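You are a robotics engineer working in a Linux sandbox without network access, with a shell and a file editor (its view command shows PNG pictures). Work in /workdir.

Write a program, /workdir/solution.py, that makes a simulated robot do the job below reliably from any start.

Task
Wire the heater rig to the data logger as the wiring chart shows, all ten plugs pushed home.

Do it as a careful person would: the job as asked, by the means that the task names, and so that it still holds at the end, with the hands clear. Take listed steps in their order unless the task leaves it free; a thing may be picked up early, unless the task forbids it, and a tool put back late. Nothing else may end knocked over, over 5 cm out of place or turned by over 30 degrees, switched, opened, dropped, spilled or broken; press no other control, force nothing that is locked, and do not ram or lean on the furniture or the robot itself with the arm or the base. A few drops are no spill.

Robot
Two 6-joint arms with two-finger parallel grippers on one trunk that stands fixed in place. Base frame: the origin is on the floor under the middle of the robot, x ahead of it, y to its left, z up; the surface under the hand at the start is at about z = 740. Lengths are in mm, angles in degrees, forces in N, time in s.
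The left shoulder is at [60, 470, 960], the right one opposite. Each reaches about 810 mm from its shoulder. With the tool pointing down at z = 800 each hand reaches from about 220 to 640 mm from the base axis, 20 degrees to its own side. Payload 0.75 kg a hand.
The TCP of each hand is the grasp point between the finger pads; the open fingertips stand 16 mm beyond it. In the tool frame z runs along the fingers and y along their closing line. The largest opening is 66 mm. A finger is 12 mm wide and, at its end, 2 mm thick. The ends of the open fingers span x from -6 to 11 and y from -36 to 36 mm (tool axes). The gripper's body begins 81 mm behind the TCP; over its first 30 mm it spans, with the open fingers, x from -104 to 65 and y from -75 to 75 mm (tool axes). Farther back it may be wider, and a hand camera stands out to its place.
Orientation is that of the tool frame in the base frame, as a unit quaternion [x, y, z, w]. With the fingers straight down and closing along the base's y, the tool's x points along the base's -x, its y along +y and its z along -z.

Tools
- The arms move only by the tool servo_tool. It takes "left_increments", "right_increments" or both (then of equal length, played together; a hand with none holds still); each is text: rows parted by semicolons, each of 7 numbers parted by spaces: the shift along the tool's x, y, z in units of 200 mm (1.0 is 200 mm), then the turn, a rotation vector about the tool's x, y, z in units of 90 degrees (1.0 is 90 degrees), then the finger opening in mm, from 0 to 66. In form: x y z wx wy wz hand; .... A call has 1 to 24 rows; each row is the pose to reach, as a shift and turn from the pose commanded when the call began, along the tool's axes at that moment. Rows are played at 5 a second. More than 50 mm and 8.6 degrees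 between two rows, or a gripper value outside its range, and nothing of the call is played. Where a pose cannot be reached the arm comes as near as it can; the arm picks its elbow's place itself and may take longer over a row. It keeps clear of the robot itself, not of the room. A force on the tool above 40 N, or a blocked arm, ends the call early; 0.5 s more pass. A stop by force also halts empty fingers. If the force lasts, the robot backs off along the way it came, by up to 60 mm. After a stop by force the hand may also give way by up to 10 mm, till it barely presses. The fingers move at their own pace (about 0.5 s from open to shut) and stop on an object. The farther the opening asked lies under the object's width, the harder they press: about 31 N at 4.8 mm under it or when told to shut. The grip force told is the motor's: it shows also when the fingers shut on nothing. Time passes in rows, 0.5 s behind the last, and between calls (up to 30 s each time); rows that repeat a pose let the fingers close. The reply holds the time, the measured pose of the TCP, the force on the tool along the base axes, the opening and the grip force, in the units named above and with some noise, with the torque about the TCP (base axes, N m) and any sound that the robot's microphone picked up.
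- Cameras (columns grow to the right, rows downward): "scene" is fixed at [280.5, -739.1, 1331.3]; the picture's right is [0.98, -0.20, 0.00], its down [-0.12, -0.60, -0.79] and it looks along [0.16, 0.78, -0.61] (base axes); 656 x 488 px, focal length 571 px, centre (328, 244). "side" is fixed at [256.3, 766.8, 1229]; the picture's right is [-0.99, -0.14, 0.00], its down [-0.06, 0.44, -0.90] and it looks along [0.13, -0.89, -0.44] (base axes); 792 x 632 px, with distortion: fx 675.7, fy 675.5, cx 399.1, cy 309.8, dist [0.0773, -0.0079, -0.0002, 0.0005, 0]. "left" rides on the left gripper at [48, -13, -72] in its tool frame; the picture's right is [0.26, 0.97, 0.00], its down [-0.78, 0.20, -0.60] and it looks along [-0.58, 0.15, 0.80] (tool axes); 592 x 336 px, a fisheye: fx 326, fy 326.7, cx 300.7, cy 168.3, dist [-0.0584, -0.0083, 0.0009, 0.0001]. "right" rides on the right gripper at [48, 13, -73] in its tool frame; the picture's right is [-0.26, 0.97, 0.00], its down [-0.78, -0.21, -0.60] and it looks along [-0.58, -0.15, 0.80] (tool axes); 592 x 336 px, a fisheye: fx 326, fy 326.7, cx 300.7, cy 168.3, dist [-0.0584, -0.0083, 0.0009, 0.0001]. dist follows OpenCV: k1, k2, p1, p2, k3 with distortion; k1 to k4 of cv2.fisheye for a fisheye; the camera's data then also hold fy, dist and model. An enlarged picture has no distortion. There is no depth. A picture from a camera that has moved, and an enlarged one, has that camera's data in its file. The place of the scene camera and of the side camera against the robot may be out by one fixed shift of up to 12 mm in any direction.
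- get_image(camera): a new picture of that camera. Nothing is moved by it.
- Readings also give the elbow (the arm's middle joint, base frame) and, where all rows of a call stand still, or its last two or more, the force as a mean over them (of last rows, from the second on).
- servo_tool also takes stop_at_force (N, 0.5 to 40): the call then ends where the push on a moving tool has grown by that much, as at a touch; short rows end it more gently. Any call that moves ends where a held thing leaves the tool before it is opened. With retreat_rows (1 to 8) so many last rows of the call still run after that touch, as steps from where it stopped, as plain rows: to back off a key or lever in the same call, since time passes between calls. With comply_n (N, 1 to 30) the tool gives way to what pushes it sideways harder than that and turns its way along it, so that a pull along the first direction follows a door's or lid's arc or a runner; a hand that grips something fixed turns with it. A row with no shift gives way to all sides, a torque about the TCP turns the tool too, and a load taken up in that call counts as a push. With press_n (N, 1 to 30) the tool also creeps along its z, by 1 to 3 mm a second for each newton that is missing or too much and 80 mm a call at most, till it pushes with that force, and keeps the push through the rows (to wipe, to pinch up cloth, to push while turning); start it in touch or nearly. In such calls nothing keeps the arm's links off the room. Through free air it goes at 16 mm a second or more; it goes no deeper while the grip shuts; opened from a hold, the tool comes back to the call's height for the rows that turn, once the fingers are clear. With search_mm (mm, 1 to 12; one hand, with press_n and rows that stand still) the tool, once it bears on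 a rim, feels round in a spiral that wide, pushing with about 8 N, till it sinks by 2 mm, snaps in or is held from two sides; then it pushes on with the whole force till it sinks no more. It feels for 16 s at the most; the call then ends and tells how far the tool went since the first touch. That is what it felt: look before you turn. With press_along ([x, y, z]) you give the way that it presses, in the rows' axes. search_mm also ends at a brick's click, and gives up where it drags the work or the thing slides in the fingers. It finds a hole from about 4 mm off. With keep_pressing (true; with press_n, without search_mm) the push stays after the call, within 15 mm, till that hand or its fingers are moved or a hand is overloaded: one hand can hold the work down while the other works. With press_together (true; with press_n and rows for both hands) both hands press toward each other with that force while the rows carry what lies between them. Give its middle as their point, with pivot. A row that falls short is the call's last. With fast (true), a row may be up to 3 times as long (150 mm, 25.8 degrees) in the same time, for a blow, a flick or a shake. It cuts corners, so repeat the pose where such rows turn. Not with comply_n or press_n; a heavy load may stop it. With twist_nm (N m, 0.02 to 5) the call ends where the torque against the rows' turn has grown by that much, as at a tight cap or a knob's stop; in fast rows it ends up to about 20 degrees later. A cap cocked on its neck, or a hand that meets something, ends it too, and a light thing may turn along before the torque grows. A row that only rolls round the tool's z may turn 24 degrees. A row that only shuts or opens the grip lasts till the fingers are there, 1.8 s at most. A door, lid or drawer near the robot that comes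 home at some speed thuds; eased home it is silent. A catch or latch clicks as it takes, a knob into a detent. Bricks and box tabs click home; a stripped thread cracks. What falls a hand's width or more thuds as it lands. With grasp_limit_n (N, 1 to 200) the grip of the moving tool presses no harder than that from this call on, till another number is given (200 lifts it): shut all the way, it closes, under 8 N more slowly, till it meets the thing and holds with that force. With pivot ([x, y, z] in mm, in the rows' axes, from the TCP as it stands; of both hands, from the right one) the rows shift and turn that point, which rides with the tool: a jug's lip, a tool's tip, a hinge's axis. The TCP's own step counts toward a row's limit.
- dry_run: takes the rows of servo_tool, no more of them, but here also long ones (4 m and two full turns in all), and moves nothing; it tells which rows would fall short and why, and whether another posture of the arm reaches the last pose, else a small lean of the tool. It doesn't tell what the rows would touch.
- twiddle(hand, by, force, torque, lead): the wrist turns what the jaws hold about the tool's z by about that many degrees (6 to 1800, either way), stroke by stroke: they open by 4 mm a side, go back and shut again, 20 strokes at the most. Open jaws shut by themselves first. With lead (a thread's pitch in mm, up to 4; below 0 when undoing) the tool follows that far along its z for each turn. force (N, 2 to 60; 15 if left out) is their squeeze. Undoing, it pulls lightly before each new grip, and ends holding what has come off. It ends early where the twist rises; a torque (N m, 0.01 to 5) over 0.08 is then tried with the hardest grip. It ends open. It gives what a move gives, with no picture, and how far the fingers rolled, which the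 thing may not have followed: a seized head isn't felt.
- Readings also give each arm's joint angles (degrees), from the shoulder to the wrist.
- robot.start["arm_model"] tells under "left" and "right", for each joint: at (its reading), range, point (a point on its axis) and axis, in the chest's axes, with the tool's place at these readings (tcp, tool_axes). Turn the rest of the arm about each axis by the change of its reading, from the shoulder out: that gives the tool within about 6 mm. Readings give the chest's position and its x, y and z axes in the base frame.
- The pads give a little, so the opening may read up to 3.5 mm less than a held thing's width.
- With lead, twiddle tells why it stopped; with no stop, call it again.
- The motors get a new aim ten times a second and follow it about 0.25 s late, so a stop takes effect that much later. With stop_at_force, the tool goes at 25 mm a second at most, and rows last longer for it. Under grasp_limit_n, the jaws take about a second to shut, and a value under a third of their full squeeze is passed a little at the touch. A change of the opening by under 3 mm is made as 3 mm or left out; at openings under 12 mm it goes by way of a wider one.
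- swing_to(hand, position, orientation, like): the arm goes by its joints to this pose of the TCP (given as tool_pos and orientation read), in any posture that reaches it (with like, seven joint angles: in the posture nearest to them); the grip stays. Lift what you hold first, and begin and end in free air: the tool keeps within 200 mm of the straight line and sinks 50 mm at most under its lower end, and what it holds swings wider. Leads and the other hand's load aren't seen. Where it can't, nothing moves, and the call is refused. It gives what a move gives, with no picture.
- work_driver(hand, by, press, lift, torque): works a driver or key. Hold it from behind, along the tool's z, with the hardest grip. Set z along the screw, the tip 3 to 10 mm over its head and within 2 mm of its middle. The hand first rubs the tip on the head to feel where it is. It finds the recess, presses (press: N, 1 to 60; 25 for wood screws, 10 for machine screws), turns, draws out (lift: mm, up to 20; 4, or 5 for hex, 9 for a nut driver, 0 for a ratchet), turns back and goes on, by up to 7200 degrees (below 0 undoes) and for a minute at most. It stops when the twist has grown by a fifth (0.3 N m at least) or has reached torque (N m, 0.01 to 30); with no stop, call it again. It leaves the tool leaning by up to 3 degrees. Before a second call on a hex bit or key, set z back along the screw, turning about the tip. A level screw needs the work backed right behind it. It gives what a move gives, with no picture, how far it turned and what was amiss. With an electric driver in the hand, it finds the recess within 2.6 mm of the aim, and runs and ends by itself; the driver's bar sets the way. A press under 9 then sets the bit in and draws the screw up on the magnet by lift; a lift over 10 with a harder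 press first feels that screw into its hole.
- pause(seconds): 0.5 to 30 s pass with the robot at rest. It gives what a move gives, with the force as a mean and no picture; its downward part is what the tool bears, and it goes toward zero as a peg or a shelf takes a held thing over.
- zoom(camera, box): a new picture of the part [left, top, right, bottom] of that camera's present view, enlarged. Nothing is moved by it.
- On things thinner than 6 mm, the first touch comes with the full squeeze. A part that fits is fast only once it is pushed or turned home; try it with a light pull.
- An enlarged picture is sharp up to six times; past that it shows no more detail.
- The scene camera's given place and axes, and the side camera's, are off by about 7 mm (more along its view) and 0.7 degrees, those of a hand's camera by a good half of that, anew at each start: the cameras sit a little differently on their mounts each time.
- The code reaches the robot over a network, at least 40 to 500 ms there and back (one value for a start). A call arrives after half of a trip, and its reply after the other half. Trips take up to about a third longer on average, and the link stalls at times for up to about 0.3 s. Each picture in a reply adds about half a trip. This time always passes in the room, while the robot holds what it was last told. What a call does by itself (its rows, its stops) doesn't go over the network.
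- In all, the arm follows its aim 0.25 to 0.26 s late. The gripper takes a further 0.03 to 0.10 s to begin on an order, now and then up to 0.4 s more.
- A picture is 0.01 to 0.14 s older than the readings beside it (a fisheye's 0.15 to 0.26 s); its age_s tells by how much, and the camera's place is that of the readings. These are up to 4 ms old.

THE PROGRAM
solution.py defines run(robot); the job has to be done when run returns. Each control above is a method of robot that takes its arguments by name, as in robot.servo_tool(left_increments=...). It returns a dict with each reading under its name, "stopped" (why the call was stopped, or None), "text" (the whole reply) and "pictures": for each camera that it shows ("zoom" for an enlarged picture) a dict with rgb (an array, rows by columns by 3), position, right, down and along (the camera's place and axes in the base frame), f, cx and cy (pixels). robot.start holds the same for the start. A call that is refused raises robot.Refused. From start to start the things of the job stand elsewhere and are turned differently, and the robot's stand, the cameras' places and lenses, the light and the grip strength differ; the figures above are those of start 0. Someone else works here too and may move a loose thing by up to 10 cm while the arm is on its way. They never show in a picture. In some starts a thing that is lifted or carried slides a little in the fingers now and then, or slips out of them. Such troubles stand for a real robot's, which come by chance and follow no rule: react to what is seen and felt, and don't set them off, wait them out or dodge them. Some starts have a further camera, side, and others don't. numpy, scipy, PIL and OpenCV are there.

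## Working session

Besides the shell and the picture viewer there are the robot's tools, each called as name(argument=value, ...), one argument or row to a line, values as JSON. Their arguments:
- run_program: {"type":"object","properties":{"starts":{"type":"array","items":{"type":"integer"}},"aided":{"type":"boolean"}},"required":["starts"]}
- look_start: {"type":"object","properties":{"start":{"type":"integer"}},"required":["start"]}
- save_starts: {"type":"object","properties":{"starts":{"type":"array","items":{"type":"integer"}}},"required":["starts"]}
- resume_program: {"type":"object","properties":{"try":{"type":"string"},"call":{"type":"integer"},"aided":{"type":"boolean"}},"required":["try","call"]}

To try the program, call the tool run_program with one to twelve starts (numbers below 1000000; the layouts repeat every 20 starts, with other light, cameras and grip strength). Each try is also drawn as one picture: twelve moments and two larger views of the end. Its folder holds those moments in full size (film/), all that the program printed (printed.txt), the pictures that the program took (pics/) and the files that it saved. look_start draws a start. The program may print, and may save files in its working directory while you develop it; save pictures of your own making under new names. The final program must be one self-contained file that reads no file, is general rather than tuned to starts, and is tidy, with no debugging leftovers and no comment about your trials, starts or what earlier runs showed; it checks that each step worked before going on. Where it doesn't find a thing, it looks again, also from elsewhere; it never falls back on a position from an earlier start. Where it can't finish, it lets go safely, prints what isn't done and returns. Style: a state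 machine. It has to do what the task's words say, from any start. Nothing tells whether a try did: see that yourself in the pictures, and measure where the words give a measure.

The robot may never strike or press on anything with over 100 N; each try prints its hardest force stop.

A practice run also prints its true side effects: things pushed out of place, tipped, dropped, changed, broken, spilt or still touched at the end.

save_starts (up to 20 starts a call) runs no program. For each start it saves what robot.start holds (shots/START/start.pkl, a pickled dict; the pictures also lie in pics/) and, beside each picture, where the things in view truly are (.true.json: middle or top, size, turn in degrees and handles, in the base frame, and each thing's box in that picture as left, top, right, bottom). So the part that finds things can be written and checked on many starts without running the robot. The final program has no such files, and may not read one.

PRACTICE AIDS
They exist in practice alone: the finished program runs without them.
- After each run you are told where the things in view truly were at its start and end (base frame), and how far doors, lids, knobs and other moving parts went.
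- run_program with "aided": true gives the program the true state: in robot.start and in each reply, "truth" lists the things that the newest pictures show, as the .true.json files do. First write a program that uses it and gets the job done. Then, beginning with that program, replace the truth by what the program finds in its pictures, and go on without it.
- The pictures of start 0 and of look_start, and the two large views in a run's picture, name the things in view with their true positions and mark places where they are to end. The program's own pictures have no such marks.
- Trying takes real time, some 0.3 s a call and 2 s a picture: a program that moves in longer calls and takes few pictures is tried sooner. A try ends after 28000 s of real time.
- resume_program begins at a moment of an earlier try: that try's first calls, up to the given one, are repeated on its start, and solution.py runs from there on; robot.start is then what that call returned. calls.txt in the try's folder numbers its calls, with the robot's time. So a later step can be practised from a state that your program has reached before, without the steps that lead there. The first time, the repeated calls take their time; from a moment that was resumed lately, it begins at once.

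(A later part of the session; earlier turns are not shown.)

```bash
cd /workdir && cat src/g_find.py src/c_plug.py && cat xdev.py && cat x8.py && cat dev.py
```

```text
# ---------------------------------------------------------------- finding plugs

UNSEEN = 0.2


def thick_spots(picture, shape):
    """The pixels at the middles of the patches of a plug's colour that are too thick to be cable."""
    x, y = np.meshgrid(np.arange(-260.0, 260), np.arange(-260.0, 260))
    middle = picture.on_plane(np.array([picture.width, picture.height]) / 2, np.array([0, 0, TABLE_Z]), UP)
    pixels = picture.project(np.stack([middle[0] + x, middle[1] + y, 0 * x + TABLE_Z + 10], -1))
    mask = (sample(picture.cues, pixels)[..., shape.cue] > picture.levels[shape.cue]) & picture.inside(pixels)
    mask = (mask & (sample(picture.hidden.astype(np.uint8), pixels) == 0)).astype(np.uint8)
    if shape is THERMOCOUPLE:
        mask = cv2.morphologyEx(mask, cv2.MORPH_CLOSE, disc(1))
    core = cv2.distanceTransform(mask, cv2.DIST_L2, 3)
    body = cv2.dilate((core > 4.4).astype(np.uint8), disc(4))
    ridge = cv2.GaussianBlur(body.astype(np.float32), (0, 0), 8)
    peaks = (ridge == cv2.dilate(ridge, disc(7))) & (ridge > 0.25)
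    return pixels[peaks][np.argsort(-ridge[peaks])][:10]


def cue_at(picture, poses, points, cue):
    """A cue at some points of a frame; for several poses of that frame, one row for each."""
    poses = np.asarray(poses)
    places = np.asarray(points, float) @ np.swapaxes(poses[..., :3, :3], -1, -2) + poses[..., None, :3, 3]
    return sample(picture.cues, picture.project(np.atleast_3d(places.T).T))[..., cue].reshape(places.shape[:-1])


def cue_grid(picture, poses, xs, ys, z, cue):
    """A cue on a level grid in a plug's frame, with x and y as the last two axes."""
    values = cue_at(picture, poses, [(x, y, z) for x in xs for y in ys], cue)
    return values.reshape(*values.shape[:-1], len(xs), len(ys))


def cable_colour(picture, shape, poses):
    behind = -shape.length - np.arange(12, 20, 2.5)
    return np.median(cue_grid(picture, poses, behind, np.arange(-4, 5, 2), 0, shape.cue).max(-1), -1)


def boot_contrast(picture, shape, poses):
    body = cue_grid(picture, poses, np.linspace(6 - shape.length, -6, 3), (-4, 4), shape.height / 2, DARK)
    boot = cue_grid(picture, poses, -shape.length - np.arange(1, 10, 1.5), (0,), 1, DARK)[..., 0]
    return np.sort(boot, -1)[..., -2:].mean(-1) - np.median(body, (-2, -1))


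def signs_of_plug(picture, shape, pose):
    """How many of three signs show at this pose: the black boot, the cable behind it and the bright pins."""
    def darkness(ys, z):
        return cue_grid(picture, pose, np.linspace(0.45, 0.9, 4) * shape.pin_length, ys, z, DARK).min(1)

    pins = max(np.median(darkness((y - radius - 2.2, y + radius + 2.2), 0) - darkness(y + np.linspace(-radius, radius, 5), 1))
               for y, radius in shape.pins)
    cable = cable_colour(picture, shape, pose)
    return sum((boot_contrast(picture, shape, pose) > 0.45, cable > picture.levels[shape.cue], pins > 0.1))


def likeness(picture, shape, poses):
    """A quick score for a plug at each pose: its colour within its outline, none around it, its boot and cable."""
    corners = shape.corners - shape.middle
    inner = cue_at(picture, poses, shape.middle + corners - 1.5 * np.sign(corners), shape.cue)
    outer = cue_at(picture, poses, shape.middle + corners + 3 * np.sign(corners) * [1, 1, 0], shape.cue)
    inner, outer, cable = (np.minimum(values, picture.levels[shape.cue] + 0.2)
                           for values in (inner, outer, cable_colour(picture, shape, poses)))
    return 4 * inner.mean(1) - 2 * outer.mean(1) + 0.5 * cable + 0.4 * np.clip(boot_contrast(picture, shape, poses), 0, 0.8)


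def fits_from(picture, shape, guesses, count, reaches, spread):
    """Fits from the few most likely of many guesses, each with the share of its outline that agrees."""
    tried = []
    for k in np.argsort(-likeness(picture, shape, guesses))[:100]:
        corners = apply(guesses[k], shape.corners)
        if len(tried) < count and all(norm(corners - other).max() > 4 for other in tried):
            tried.append(corners)
            yield shape.fit(picture, guesses[k], reaches, hidden=picture.hidden, spread=spread)


def best_fit(*search):
    return max(fits_from(*search), key=lambda fit: fit[1])


class Lying:
    """A plug that lies loose; its shape is that of its kind, or the sideways one."""

    def __init__(self, kind, shape, pose, rating=0.0):
        self.kind, self.shape, self.pose, self.rating = kind, shape, pose, rating

    @property
    def middle(self):
        return apply(self.pose, self.shape.middle)

    def top(self, rear, front):
        """Points on the plug's upper side between two places along it."""
        across = np.linspace(-1, 1, 9) * (self.shape.width / 2 - 1.5)
        return apply(self.pose, [(x, y, self.shape.height / 2) for x in np.arange(rear, front, 1.5) for y in across])

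    def rim(self):
        """Points just outside the plug's sides and pins."""
        half, tips = self.shape.width / 2 + 3, self.shape.pin_length + 1
        sides = [(x, side * half, 3) for x in np.arange(-self.shape.length, tips) for side in (1, -1)]
        return apply(self.pose, sides + [(tips, y, 3) for y in np.arange(-half, half)])

    def shows_mark(self, picture, roll=0):
        """Whether the K and the screw are on the side that such a roll would bring to the top."""
        top = self.pose @ frame(roll=-roll)
        dark = cue_grid(picture, top, np.arange(-30, -4, 0.5), np.arange(-8, 8, 0.5), self.kind.height / 2, DARK)
        return np.mean(dark > np.median(dark) + 0.4) > 0.008


def plug_at(picture, kind, pixel):
    """The plug that lies on the bench at this pixel, or None."""
    best = None
    for shape in (kind, kind.sideways) if kind is THERMOCOUPLE else (kind,):
        middle = picture.on_plane(pixel, np.array([0, 0, TABLE_Z + shape.height / 2 + 0.5]), UP)
        slides = np.array([shift(shape.length / 2 + x, y) for x in range(-9, 10, 3) for y in range(-6, 7, 2)])
        guesses = np.concatenate([frame(middle, yaw) @ slides for yaw in range(0, 360, 8)])
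        for pose, share in fits_from(picture, shape, guesses, 4, (3, 2, 1), (4, 4, 2, 4, 2.5, 10)):
            signs = signs_of_plug(picture, shape, pose)
            shown = in_view(picture, apply(pose, np.concatenate([shape.outline, kind.outline]))).mean()
            rating = share * shown + 0.15 * signs - 0.08 * (shape is not kind)
            if shown > 0.85 and signs >= 2 and rating > (best.rating if best else 0.92):
                best = Lying(kind, shape, pose, rating)
            if best and best.rating > 1.3:
                return best
    return best


def merged(plugs):
    """One of each set of sightings of the same plug, the best first."""
    kept = []
    for plug in sorted(plugs, key=lambda plug: -plug.rating):
        if all(norm((plug.middle - other.middle)[:2]) > 0.5 * plug.kind.width + 7 for other in kept):
            kept.append(plug)
    return kept


def find_plugs(picture, kind):
    """The plugs of one kind that a picture shows."""
    return merged(filter(None, (plug_at(picture, kind, pixel) for pixel in thick_spots(picture, kind))))


def plug_in_socket(picture, shape, socket):
    """The pose of a plug that sticks in this socket, with the share of its outline that agrees."""
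    guesses = [socket @ frame([-out, 0, 0], roll=roll) for out in range(shape.pin_length)
               for roll in ((0,) if shape is THERMOCOUPLE else range(-40, 50, 10))]
    return best_fit(picture, shape, guesses, 3, (2, 1), (3, 0.3, 0.3, 4, 1.5, 1))


def clutter(picture, plug, cues=(YELLOW, RED, BLUE)):
    """A function that tells for points whether a cable or another plug of these colours shows there (1) or not (0)."""
    coloured = picture.cues[..., :DARK] > [picture.levels[cue] for cue in (YELLOW, RED, BLUE)]
    own = cover(picture, [apply(plug.pose, plug.shape.corners)], 2) & coloured[..., plug.kind.cue]
    image = np.where(picture.hidden, UNSEEN, coloured[..., list(cues)].any(-1) & ~own).astype(np.float32)

    def at(points):
        pixels = picture.project(np.reshape(points, (1, -1, 3)))
        return np.where(picture.inside(pixels), sample(image, pixels), UNSEEN)[0]

    return at


def lies_under_cable(picture, plug, looped):
    """Whether a cable lies on a plug, or one of the colours of the leads that are plugged in passes close by it."""
    on_top = clutter(picture, plug)(plug.top(2 - plug.shape.length, -1))
    close_by = clutter(picture, plug, looped)(plug.rim())
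    return (on_top > 0.6).sum() > 4 or (close_by > 0.6).sum() > 2


# ---------------------------------------------------------------- the plugs

class PlugShape:
    """A plug: a chamfered block behind x = 0 with pins along x, z to the side of the K, and a black boot behind."""

    def __init__(self, name, cue, length, width, height, chamfer, pin_length, pins, boot):
        self.name, self.cue, self.pins, self.pin_length = name, cue, pins, pin_length
        self.length, self.width, self.height, self.chamfer, self.boot = length, width, height, chamfer, boot
        half = np.array([length, width, height]) / 2
        self.middle = np.array([-length / 2, 0, 0])
        self.corners = self.middle + np.array([np.array(signs) * (half - chamfer * (1 - axis))
                                               for signs in itertools.product((-1, 1), repeat=3)
                                               for axis in np.eye(3)])
        planes = np.unique(np.round(ConvexHull(self.corners).equations, 5), axis=0)
        on_plane = np.abs(self.corners @ planes[:, :3].T + planes[:, 3]) < 1e-2
        self.sides = [(self.corners[i], self.corners[j], planes[on_plane[i] & on_plane[j]])
                      for i, j in itertools.combinations(range(len(self.corners)), 2)
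                      if (on_plane[i] & on_plane[j]).sum() == 2]
        self.boot_points = np.concatenate([Edges.ring(np.array([-length, 0, 0]), boot[0], DARK).points,
                                           Edges.ring(np.array([-length - boot[2], 0, 0]), boot[1], DARK).points])

    def sideways(self):
        """The same plug when it lies on its side."""
        return PlugShape(self.name, self.cue, self.length, self.height, self.width, self.chamfer,
                         self.pin_length, ((0, self.pins[0][1]),), self.boot)

    def outline(self):
        """Points that enclose the body, the boot and the pins."""
        tips = [(self.pin_length, y + dy * radius, dz * radius)
                for y, radius in self.pins for dy in (-1, 1) for dz in (-1, 1)]
        return np.concatenate([self.corners, self.boot_points, tips])

    def edges(self, eye, creases):
        """The edges seen from this point of the plug's frame: the outline, the boot and, if asked, the creases."""
        parts = []
        for a, b, planes in self.sides:
            facing = planes[:, :3] @ unit(eye - (a + b) / 2)
            if facing.max() > 0 > facing.min():
                parts.append(Edges.line(a, b, self.middle - (a + b) / 2, self.cue, 0.7))
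            if creases and norm(b - a) > 5 and (facing.min() > 0.2 or facing.max() > 0 and a[0] + b[0] > -5):
                parts.append(Edges.line(a, b, np.zeros(3), DARK, 1.0, 0.8))
        body = Edges.join(parts)
        body = body[~self.behind_boot(eye, body.points)]
        wide, narrow, length = self.boot
        if eye[0] > -self.length:
            return body
        across = unit(np.cross([1, 0, 0], eye))
        foot = Edges.ring(np.array([-self.length, 0, 0]), wide, DARK, 24)
        parts = [body, foot[foot.inward @ unit(eye * [0, 1, 1]) < -0.1]]
        for side in (across, -across):
            parts.append(Edges.line([-self.length, 0, 0] + wide * side,
                                    [-self.length - length, 0, 0] + narrow * side, -side, DARK, 1.0, 1.0))
        return Edges.join(parts)

    def behind_boot(self, eye, points):
        reach = np.linspace(0, 25, 26)[None, :, None]
        path = points[:, None] + reach * unit(eye - points)[:, None]
        back = -self.length - path[..., 0]
        radius = np.interp(back, [0, self.boot[2]], self.boot[:2]) + 0.5
        return ((back > 0) & (norm(path[..., 1:]) < radius)).any(1)

    def fit(self, picture, start, reaches=(3, 2, 1), **options):
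        """The plug's pose from its outline, then sharpened by its creases."""
        def edges_of(creases):
            return lambda pose: self.edges(apply(inv(pose), picture.eye), creases)

        options.setdefault("prior", start)
        pose, share, count = fit_pose(picture, start, edges_of(False), reaches + (0.6,), **options)
        if share > 0.3:
            pose = fit_pose(picture, pose, edges_of(True), (0.5, 0.3, 0.3), **options)[0]
            seen = Sighting(picture, pose, edges_of(False)(pose), 0.4, options.get("hidden"))
            share = seen.agreeing(pose) / max(seen.expected, 1)
        return pose, share


THERMOCOUPLE = PlugShape("yellow", YELLOW, 34, 25, 13, 1.5, 13, ((5.55, 2.0), (-5.55, 2.4)), (4.05, 2.75, 10))
HEATER = PlugShape("red", RED, 34, 14, 13, 2.0, 10, ((0, 2.75),), (4.05, 2.75, 10))
FAN = PlugShape("blue", BLUE, 34, 14, 13, 2.0, 14, ((0, 1.75),), (4.05, 2.75, 10))
SHAPES = (THERMOCOUPLE, HEATER, FAN)


import pickle, time, copy
np.set_printoptions(precision=1, suppress=True, linewidth=200)
_print = print
class Spy:
    def __init__(s, robot): s.r = robot; s.log = []; s.start = robot.start; s.Refused = robot.Refused
    def __getattr__(s, n):
        if n.startswith('__'): raise AttributeError(n)
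        def f(**k):
            r = getattr(s.r, n)(**k); q = dict(r)
            if q.get('pictures'): q['pictures'] = {c: {a: b for a, b in p.items() if a != 'rgb'} for c, p in r['pictures'].items()}
            s.log.append((n, k, q))
            for l in r['text'].split('\n'):
                if n == 'servo_tool' and not l.startswith(('left_', 'right_', 'chest', 'clock', 'heard: click', 'left joints', 'right joints', 'stops so')): print('  !', l[:200])
            return r
        return f
LOOKS = {}
def run(robot):
    global print
    spy = Spy(robot); out = open('trace.txt', 'w'); t0 = time.time()
    def print(*a, **k): _print(len(spy.log), *a, **k, file=out, flush=True)
    job = Job(spy)
    look = Hand.look
    def look_(hand, *a, **k):
        p = look(hand, *a, **k)
        LOOKS[len(spy.log)] = dict(hand=hand.name, tool=hand.pose, gap=hand.gap, pose=p.pose.copy(), panels=[q.pose for q in job.panels.values()],
            ends=[(e.label, e.home, e.in_hand, e.face, e.roll, e.plug and e.plug.pose) for l in job.leads for e in l.ends], end=job.end and job.end.label)
        return p
    Hand.look = look_
    for name in STATES.split():
        def wrap_(f, name=name):
            def g():
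                print('==', name, round(time.time() - t0), round(time.process_time()), job.end.label if job.end else '')
                r = f()
                if name == 'survey':
                    for h in job.hands: print('  loose', [(p.kind.name[0] + '' * (p.kind is p.shape) + 's' * (p.kind is not p.shape), *p.middle.round().astype(int).tolist(), round(angles(p.pose)[0]), round(float(p.rating), 2)) for p in job.loose.get(h, [])])
                return r
            g.__name__ = name; return g
        if hasattr(job, name): setattr(job, name, wrap_(getattr(job, name)))
    try: MAIN(job)
    except Exception:
        import traceback; print(traceback.format_exc()); _print('CRASH')
    finally:
        pickle.dump((robot.start, spy.log), open('log.pkl', 'wb')); pickle.dump(LOOKS, open('looks.pkl', 'wb'))
        _print('home', sum(e.home for l in job.leads for e in l.ends), 'setbacks', job.setbacks, 'real s', round(time.time() - t0))
STATES = 'calibrate survey choose fetch pair carry insert push check pull_out regrip inspect recover give_up finish'
def MAIN(job): job.run()

def MAIN(job):
    job.calibrate(); job.survey()
    hand=job.hands[1]; job.lead=next(l for l in job.leads if l.kind is HEATER); end=job.end=next(e for e in job.lead.ends if e.hand is hand)
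    job.claim(end,job.loose_like(end)[0]); picture=job.look_again(end); plug=end.plug
    grip=Grip(17,0,0,4.0,0.5,180)
    job.approach(hand,plug,grip); job.take(hand,plug,grip); job.back_out(hand,10.0,5.0)
    corner=apply(end.panel.pose,[3,-119,0]); start=hand.pose
    def snap():
        p=Picture(job.robot.start['pictures']['scene']); u=p.project(corner-[40,0,30])
        job.robot.zoom(camera='scene',box=[int(v) for v in (*u-(80,60),*u+(80,60))])
    snap()
    radial=unit((start[:3,3]-corner)*[1,1,0])
    for turn,out in [(-15,4),(-30,8),(-45,12),(-60,16),(-75,20),(-90,24),(-100,30),(-100,42),(-100,54),(-100,66),(-100,80),(-110,95),(-115,110)]:
        goal=shift(*corner)@frame(yaw=turn)@shift(*-corner+out*radial)@start
        try: move(hand,goal,6.0,in_touch=True,hold=2)
        except Trouble as t: print('T',t)
        print(turn,out,hand.pose[:3,3],difference(goal,hand.pose)[:3],hand.force,hand.gap)
        snap()
        if hand.gap<5: break
    set_opening(hand,24); job.withdraw(hand); snap()
import json,glob,pickle,cv2,numpy as np
from scipy.spatial.transform import Rotation as Rot
from scipy.optimize import least_squares
from mont import mont
np.set_printoptions(precision=2,suppress=True,linewidth=170)
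def load(png):
    d=json.load(open(png[:-4]+'.json')); d['rgb']=cv2.imread(png)[:,:,::-1].copy(); return d
def src(g,*names):
    import glob
    for f in sorted(glob.glob('/workdir/src/*.py')):
        if not names or f.split('/')[-1][0] in names: exec(compile(open(f).read(),f,'exec'),g)
def tool(r,h):
    T=np.eye(4); T[:3,:3]=Rot.from_quat(r[h+'_orientation']).as_matrix(); T[:3,3]=r[h+'_tool_pos']; return T
def draw(p,sets,k=1,crop=None):
    im=cv2.resize(np.clip(p.rgb[:,:,::-1],0,255).astype(np.uint8),None,fx=k,fy=k,interpolation=cv2.INTER_CUBIC)
    allp=[]
    for P,c in sets:
        U=(p.project(P)+.5)*k-.5 if np.shape(P)[-1]==3 else (P+.5)*k-.5
        allp.append(U.reshape(-1,2))
        for u in U.reshape(-1,2):
            if abs(u).max()<1e4: cv2.circle(im,(int(u[0]*16),int(u[1]*16)),10,c,-1,cv2.LINE_AA,4)
    if crop:
        m=np.concatenate(allp); m=(m.min(0)+m.max(0))/2; im=cv2.getRectSubPix(im,(crop,crop),(float(round(m[0]))-.5,float(round(m[1]))-.5))
    return im
def truth(s):
    T={}
    for f in glob.glob(f'/workdir/shots/{s}/pics/*.true.json')+glob.glob(f'/workdir/shots/{s}/*.true.json'):
        d=json.load(open(f)); d=d if isinstance(d,list) else d.get('things',d)
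        for t in d: T[json.dumps({k:v for k,v in t.items() if k!='box'})]=t
    return list(T.values())
def pic(l,g):
    return g['Picture'](dict(rgb=l['rgb'],position=l['pose'][:3,3],right=l['pose'][:3,0],down=l['pose'][:3,1],along=l['pose'][:3,2],f=l['f'][0],cx=l['c'][0]+.5,cy=l['c'][1]+.5))
def runpics(d):
    """call number -> png"""
    calls=[l.split() for l in open(d+'/calls.txt')]
    n=[int(c[0]) for c in calls if c[-1] in('zoom','get_image')]
    f=[p for p in sorted(glob.glob(d+'/pics/*.png'),key=lambda p:int(p.split('/')[-1].split('_')[0])) if not p.split('/')[-1].startswith('000')]
    return dict(zip(n,f))
def show(d,calls,cols,out,size=420):
    P=runpics(d); ims=[]
    for c in calls:
        if c in P:
            im=cv2.imread(P[c]); k=size/max(im.shape[:2]); im=cv2.resize(im,None,fx=k,fy=k,interpolation=cv2.INTER_AREA)
            cv2.putText(im,str(c),(4,18),0,.6,(0,0,255),2); ims.append(im)
    mont(ims,cols,out)
def looks(d,g,calls=None):
    P=runpics(d); L=pickle.load(open(d+'/looks.pkl','rb')); out={}
    for c,l in L.items():
        if calls is not None and c not in calls: continue
        p=g['Picture'](load(P[c])); p.pose=l['pose']; p.hidden=g['finger_mask'](p,l['tool'],l['gap']); p.info=l; out[c]=p
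    return out
```

```bash
cd /workdir && cat src/i_calib.py && cat t40.py && cat t46.py t47.py tr.py lg.py && ls runs | tail -40
```

```text
# ---------------------------------------------------------------- calibration

OFFSET_SPREAD = np.array([1.0, 0.7, 1.0, 2.5, 2.0, 2.5])


def view_pose(hand, point, distance, yaw, tilt):
    """The pose from which the hand's camera looks at a point between the open fingers."""
    pose = hand_pose([0, 0, 0], yaw, tilt)
    eye = hand.camera[:3, 3]
    pose[:3, 3] = point - apply(pose, eye + distance * unit(np.array([0, 0, 8.0]) - eye))
    return pose


def calibrate_mount(hand):
    """Finds how the camera really sits on the gripper from the outline of the open fingers."""
    picture = hand.look(hand.pose[:3, 3], 90)
    edges = finger_edges(hand.gap)
    starts = [hand.pose @ shift(x, y) for x in (0, -6, 6) for y in (0, -6, 6)]
    fits = [fit_pose(picture, start, lambda _: edges, (7, 5, 3, 2, 1, 0.6), hand.pose, (5, 5, 5, 0.4, 0.4, 0.4))
            for start in starts]
    fingers, share, _ = max(fits, key=lambda fit: fit[1])
    if share > 0.7:
        hand.camera = inv(fingers) @ picture.pose
    return share > 0.7


class PanelView:
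    """The sockets of a panel as one hand saw them, in the tool's frame."""

    def __init__(self, hand, panel, picture, pose):
        sockets = apply(pose, [panel.socket(index)[:3, 3] for index in range(len(panel.shapes))])
        pixels = picture.project(sockets)
        seen = picture.inside(pixels, 20) & (sample(picture.hidden.astype(np.uint8), pixels[None])[0] == 0)
        self.hand, self.panel, self.joints, self.indices = hand, panel, hand.joints, np.flatnonzero(seen)
        self.picture = picture
        self.sockets, self.eye = apply(inv(hand.pose), sockets[seen]), apply(inv(hand.pose), picture.eye)

    def learn_lettering(self):
        picture = self.picture
        picture.pose = self.hand.chain.forward(self.joints + self.hand.offsets)[0] @ self.hand.camera
        pose = self.panel.track(picture, self.panel.pose, 3, picture.hidden, (3, 3, 3, 0.3, 0.05, 0.3))[0]
        self.panel.learn_lettering(picture, pose, picture.hidden)

    def misfit(self, offsets, panel_pose):
        tool = self.hand.chain.forward(self.joints + offsets)[0]
        error = apply(inv(tool) @ panel_pose, [self.panel.socket(i)[:3, 3] for i in self.indices]) - self.sockets
        rays = unit(self.sockets - self.eye)
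        depth = (error * rays).sum(1, keepdims=True)
        across = error - rays * depth
        return np.r_[across.mean(0) / 0.5, (across - across.mean(0)).ravel() / 0.3,
                     depth.mean() / 1.5, (depth - depth.mean()).ravel() / 1.5]


def calibrate_arms(hands, panels, views):
    """Fits the joints' zero errors and the panels' places so that all views agree."""
    def unpack(x):
        poses = [frame([px, py, TABLE_Z + SOCKET_HEIGHT], yaw) for px, py, yaw in x[12:].reshape(-1, 3)]
        return dict(zip(hands, x[:12].reshape(2, 6))), dict(zip(panels, poses))

    def misfit(x):
        offsets, poses = unpack(x)
        parts = [view.misfit(offsets[view.hand], poses[view.panel]) for view in views]
        for hand in hands:
            drift = hand.chain.forward(hand.joints)[1][:3] @ offsets[hand]
            parts += [offsets[hand] / OFFSET_SPREAD, drift / 8]
        return np.concatenate(parts)

    start = np.concatenate([hand.offsets for hand in hands]
                           + [[*panel.pose[:2, 3], angles(panel.pose)[0]] for panel in panels])
    fit = least_squares(misfit, start, loss="soft_l1", f_scale=2.0, max_nfev=20)
    offsets, poses = unpack(fit.x)
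    for hand in hands:
        hand.offsets = offsets[hand]
    for panel in panels:
        panel.pose = poses[panel]
    return np.sqrt(np.mean(fit.fun ** 2))
# grips on true layouts
import dev,sys,pickle,json,glob,os
from dev import *
src(globals())
F={int(k):v for k,v in json.load(open('v/faces.json')).items()}
for d in glob.glob('runs/*/looks.pkl'):
    L=pickle.load(open(d,'rb')); s=int(d.split('start')[1].split('/')[0])%20
    P=[l['panels'] for l in L.values() if l['panels']]
    if P: 
        x,y=P[-1][0][:2,3]; F[s]=[min((438,488,538),key=lambda v:abs(v-x)),min((120,70),key=lambda v:abs(v-y))]
class R:
    Refused=Exception
    def __init__(s,st): s.start=st; s.n=0
    def dry_run(s,**k): s.n+=1; return dict(text='every row is in reach')
_p=print
def print(*a,**k): pass
K={'thermocouple plug':THERMOCOUPLE,'heater plug':HEATER,'fan plug':FAN}
def setup(s):
    st=pickle.load(open(f'shots/{s}/start.pkl','rb'))
    job=Job(R(st)); x,y=F[s]
    rig,log=make_panels(); rig.pose=frame([x,y,776]); log.pose=frame([x,y-290,776])
    job.panels=dict(zip(job.hands,(rig,log)))
    job.leads=[Lead([End(h,p,next(l for l in pair if l in p.labels)) for h,p in job.panels.items()]) for pair in WIRING]
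    for h in job.hands: h.joints=h.reach(rest_pose(h))
    plugs=[];cables=[];seen=set()
    for t in truth(s):
        key=(t['name'],tuple(t['centre']))
        if key in seen: continue
        seen.add(key)
        if t['name'] in K:
            k=K[t['name']]; pose=frame(t['centre'],t['yaw']+90)@shift((44+k.pin_length)/2-k.pin_length); pose[2,3]=746.5
            p=Lying(k,k,pose); plugs.append(p); job.loose[job.hands[0] if pose[1,0]>0 else job.hands[1]].append(p)
        elif 'lead' in t['name']:
            c=np.array(t['corners']); a,b=c[c[:,1].argmin()],c[c[:,1].argmax()]; cables.append(np.linspace(a,b,300))
    return job,plugs,cables
from scipy.spatial import cKDTree
for s in map(int,sys.argv[1:]):
    job,plugs,cables=setup(s); o=[]
    for h in job.hands:
        for p in job.loose[h]:
            pts=np.concatenate(cables+[apply(q.pose,[(x,y,0) for x in range(-44,1,2) for y in np.linspace(-q.kind.width/2+2,q.kind.width/2-2,7)]) for q in plugs if q is not p])[:,:2]
            tree=cKDTree(pts); busy=lambda P:(tree.query(np.reshape(P,(-1,3))[:,:2])[0]<2.5)*1.0
            end=next(e for e in job.ends if e.hand is h and e.kind is p.kind)
            try:
                job.lead=job.leads[0]; job.robot.n=0; g=job.choose_grip(h,p,busy,(),end); c=g.cost(p,busy)
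                if not g.firm or c>1.5 or job.robot.n:
                    sp='' if g.firm else (job.free_spot(h,p,g,busy,0)[:2,3]-p.pose[:2,3]).round()
                    o.append(f"{p.kind.name}{p.middle[:2].round()} {'F' if g.firm else 'move'} {c:.1f} a{g.along} t{g.tilt} l{g.lean} h{g.height} r{g.turn} {sp} dry{job.robot.n}")
            except Trouble as t: o.append(f"{p.kind.name}{p.middle[:2].round()} !!{t}")
    _p(s,F[s],len(plugs),' | '.join(o),flush=True)
# covered detection on stored near views
import dev,pickle,re,sys
from dev import *
src(globals())
K={s.name:s for s in SHAPES}
D=pickle.load(open('v/near.pkl','rb')); ims=[[],[]]; cache={}
for d,c,k,pose in D:
    p=looks(d,globals(),[c])[c]; plug=Lying(K[k],K[k],pose)
    L={l:s for q in make_panels() for l,s in zip(q.labels,q.shapes)}
    looped={L[e[0]].cue for e in p.info['ends'] if e[1]}
    a=(clutter(p,plug)(plug.top(-32,-1))>.6).sum(); b=(clutter(p,plug,looped)(plug.rim())>.6).sum(); b2=(clutter(p,plug)(plug.rim())>.6).sum()
    if a or b or b2>2:
        x,y=np.meshgrid(np.arange(25,-60,-.45),np.arange(-32,32,.45),indexing='ij')
        im=sample(p.rgb,p.project(apply(pose,np.stack([x,-y,0*x+6.5],-1))))[:,:,::-1].clip(0,255).astype(np.uint8).copy()
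        cv2.putText(im,f'{d[-2:]}:{c} {a} {b}',(2,14),0,.45,(255,255,255) if not lies_under_cable(p,plug,looped) else (0,0,0),1); ims[int(lies_under_cable(p,plug,looped))].append(im)
print(len(D),[len(i) for i in ims]); mont(ims[1]+ims[0],12,'v/a.png')
# relocations: picture before with spot arrow, and the peak force on the way
import dev,sys,pickle,re,glob
from dev import *
src(globals())
ims=[]
for d in sorted(glob.glob('runs/'+sys.argv[1]+'_*')):
    T=open(d+'/trace.txt').read(); log=pickle.load(open(d+'/log.pkl','rb'))[1]
    G=[(int(m[1]),np.array(m[2].split(),float),np.array(m[3].split(),float),np.array(m[4].split(),float)) for m in re.finditer(r'^(\d+) grip .*roll -?\d \[(.*?)\] \[(.*?)\]\n\d+ spot \[(.*?)\]',T,re.M)]
    L=pickle.load(open(d+'/looks.pkl','rb')); n=0
    for c,mid,ang,spot in G:
        k=max(q for q in L if q<=c); p=looks(d,globals(),[k])[k]; h=p.info['hand']
        if d.endswith('69') and 205<c<340 or d.endswith('77'): continue
        F=[norm(np.array(r[h+'_wrist_force'])[:2]) for n,kk,r in log[c+4:c+16] if n=='servo_tool' and r[h+'_finger_gap']<40]
        stop=any(r['stopped'] or 'pop' in r['text'] for n,kk,r in log[c:c+18] if n=='servo_tool')
        x,y=np.meshgrid(mid[0]+np.arange(110,-110,-.75),mid[1]+np.arange(110,-110,-.75),indexing='ij')
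        im=sample(p.rgb,p.project(np.stack([x,y,0*x+750],-1)))[:,:,::-1].clip(0,255).astype(np.uint8).copy()
        e=spot-17*np.array([np.cos(np.radians(ang[0])),np.sin(np.radians(ang[0])),0])-mid
        cv2.arrowedLine(im,(147,147),(int(147-e[1]/.75),int(147-e[0]/.75)),(255,255,255),1)
        cv2.putText(im,f'{d[-2:]}:{c} {max(F,default=0):.0f}N'+' STOP'*stop,(2,14),0,.5,(255,255,255),1); ims.append(im)
print(len(ims)); mont(ims,6,'v/a.png')
"""short view of a trace: tr.py RUN [from to]"""
import sys,re
d=sys.argv[1] if sys.argv[1].startswith('runs') else 'runs/'+sys.argv[1]
L=open(d+'/trace.txt').read().split('\n')
if len(sys.argv)>2:
    a,b=int(sys.argv[2]),int(sys.argv[3])
    for l in L:
        m=re.match(r'(\d+) ',l)
        if m and a<=int(m[1])<=b and '== ' not in l: print(re.sub(r'\s+',' ',l).replace('np.float64','')[:170])
else:
    out=[]; last=None; n=0
    for l in L:
        t=None
        if 'snapped home' in l or 'no snap' in l: t=re.sub(r': snapped home|,','',l).strip()
        elif re.match(r'\d+ (\w+: |connecting|not conn|all ten)',l) or 'Trace' in l or 'Error' in l: t=re.sub(r'\s+',' ',l)[:100].replace('connecting','>')
        if t:
            k=t.split(' ',1)[-1][:40]
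            if k==last: n+=1; continue
            if n: out[-1]+=f' x{n+1}'
            out.append(t); last=k; n=0
    if n: out[-1]+=f' x{n+1}'
    print(d[5:],' | '.join(out))
import pickle,sys,numpy as np
s,l=pickle.load(open(f'/workdir/runs/{sys.argv[1]}/log.pkl','rb'))
for i in range(int(sys.argv[2])-1,min(len(l),int(sys.argv[3]))):
    n,k,r=l[i]
    if n=='servo_tool':
      for a in k:
        if 'increments' not in a: continue
        h=a.split('_')[0]; R=np.array([[float(x) for x in q.split()] for q in k[a].split(';')])
        print(i+1,h[0],len(R),np.round(R[-1,:3]*200).astype(int),np.round(R[-1,3:6]*90).astype(int),r[h+'_tool_pos'],np.round(r[h+'_wrist_force']).astype(int),r[h+'_finger_gap'],np.round(np.delete(r[h+'_joint angles'],2)).astype(int),(r['stopped'] or '')[:40])
012_start23
012_start24
012_start25
012_start26
012_start27
012_start28
012_start29
012_start30
012_start31
012_start32
013_start40
013_start42
013_start46
014_start41
014_start43
014_start44
014_start45
014_start47
014_start49
014_start53
014_start55
014_start58
014_start59
014_start62
014_start66
015_start0
015_start7
016_start61
016_start64
016_start65
016_start67
016_start69
016_start73
016_start74
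016_start75
016_start77
016_start78
016_start82
016_start86
017_start17
```

```bash
cd /workdir && cp -r src v/src_ctx6 && ls runs/016_start77 runs/017_start17 shots/17 shots/17/pics | head -60; python tr.py 016_start77; python tr.py 016_start69; tail -5 runs/017_start17/trace.txt
```

```text
runs/016_start77:
calls.txt
film
film.png
log.pkl
looks.pkl
pics
printed.txt
solution.py
trace.txt

runs/017_start17:
calls.txt
film
film.png
log.pkl
looks.pkl
pics
printed.txt
solution.py
trace.txt

shots/17:
pics
start.pkl

shots/17/pics:
000_left.json
000_left.png
000_left.true.json
000_right.json
000_right.png
000_right.true.json
000_scene.json
000_scene.png
000_scene.true.json
000_side.json
000_side.png
000_side.true.json
016_start77 44 > HEATER to 24 V | 58 fetch: stopped in row 10 (left hand): the held thing left the tool; the commanded pose is now the | 70 fetch: there is no free spot for the red plug x15 | 157 > FAN to TACHO | 199 TACHO | 220 FAN | 236 > FIN to CH 3 | 285 CH 3 | 306 FIN | 318 > BASE to CH 2 | 364 BASE | 385 CH 2 | 399 > AIR to CH 1 | 440 CH 1 | 467 AIR | 495 > HEATER to 24 V | 506 fetch: stopped in row 9 (left hand): the force on the tool passed its limit at 40 N (the reading | 523 fetch: stopped in row 7 (left hand): the force on the tool passed its limit at 40 N (the reading | 542 fetch: stopped in row 10 (left hand): the held thing left the tool; the commanded pose is now th | 562 fetch: the fingers closed to 17.6 mm on the red plug | 581 fetch: stopped in row 8 (left hand): the force on the tool passed its limit at 40 N (the reading | 600 fetch: stopped in row 6 (left hand): the force on the tool passed its limit at 40 N (the reading | 620 fetch: stopped in row 9 (left hand): the force on the tool passed its limit at 40 N (the reading | 638 fetch: stopped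 in row 6 (left hand): the force on the tool passed its limit at 40 N (the reading | 668 > HEATER to 24 V | 699 carry: stopped in row 15 (left hand): the force on the tool passed its limit at 40 N (the readin | 701 carry: the left hand did not get where it was sent | 722 fetch: the fingers closed to 0.0 mm on the red plug | 737 fetch: stopped in row 4 (left hand): the held thing left the tool; the commanded pose is now the | 752 fetch: the fingers closed to 0.0 mm on the red plug | 768 fetch: stopped in row 2 (left hand): the force on the tool passed its limit at 50 N (the reading | 782 fetch: stopped in row 5 (left hand): the held thing left the tool; the commanded pose is now the | 811 not connected: HEATER to 24 V
016_start69 44 > FAN to TACHO | 90 TACHO | 113 FAN | 123 > HEATER to 24 V | 125 fetch: there is no free spot for the red plug x10 | 184 fetch: the fingers closed to 0.0 mm on the red plug | 356 > AIR to CH 1 | 404 CH 1 | 427 AIR | 465 > BASE to CH 2 | 523 BASE | 544 CH 2 | 554 > FIN to CH 3 | 600 CH 3 | 623 FIN | 651 > HEATER to 24 V | 781 24 V | 804 HEATER | 916 fetch: the fingers closed to 0.0 mm on the yellow plug | 970 fetch: no yellow plug was found x15 | 1959 not connected: CH 3 to FIN
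                       ~~~~~~~~^^^^^^^^^^^^^^^^^^^^^^^^^^^^^^^^^^^^^^^^^^^^^^
  File "solution.py", line 1074, in plan_way
    raise OutOfReach(f"the {hand.name} hand has no clear way to {np.round(goal[:3, 3])}")
<run_path>.OutOfReach: the right hand has no clear way to [ 549. -431.  803.]
```

look_start(
  start=17,
)

```text
clock: 0.0
left_tool_pos: [331.8, 122.4, 1007.9]
left_orientation: [0.001, 1.0, 0.009, -0.007]
left_wrist_force: [0.0, -0.4, 0.4]
left_torque: [0.0, 0.02, 0.0]
left_finger_gap: 66.0
left_finger_force: 0.1
left_joint angles: [52.0, 17.3, 0.0, 76.7, 0.0, 87.2, 51.8]
left_elbow: [150.0, 354.9, 1229.1]
right_tool_pos: [302.4, -183.0, 1070.8]
right_orientation: [-0.002, 1.0, -0.008, -0.007]
right_wrist_force: [0.7, 0.6, -0.6]
right_torque: [-0.02, 0.01, 0.0]
right_finger_gap: 66.0
right_finger_force: 0.0
right_joint angles: [49.8, 3.9, 0.0, 83.1, 0.0, 94.1, 49.6]
right_elbow: [112.1, -408.7, 1255.0]
chest position: [-0.2, 0.1, 960.1]
chest axes: [[1.0, 0.0, 0.0], [0.0, 1.0, 0.0], [0.0, 0.0, 1.0]]
pictures: runs/018_start17/pics/000_scene.png, runs/018_start17/pics/000_right.png, runs/018_start17/pics/000_left.png, runs/018_start17/pics/000_side.png
```

View /workdir/runs/018_start17/pics/000_scene.png

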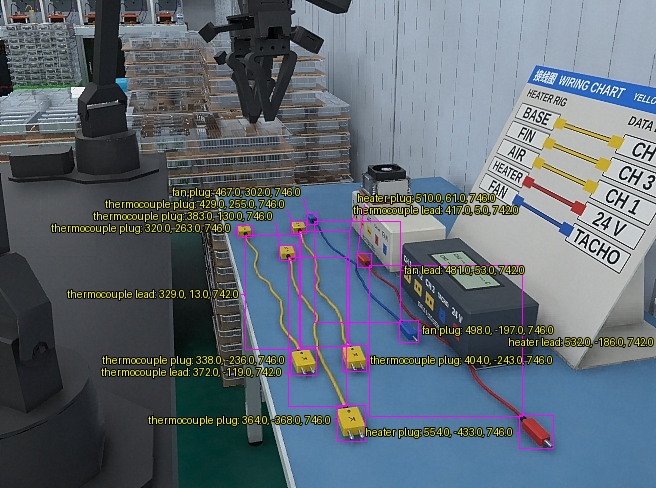

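```bash
cd /workdir && export OMP_NUM_THREADS=1 OPENBLAS_NUM_THREADS=1 && python t47.py 016 && cp v/a.png v/b.png && python t46.py
```

```text
40
154 [14, 17]
```

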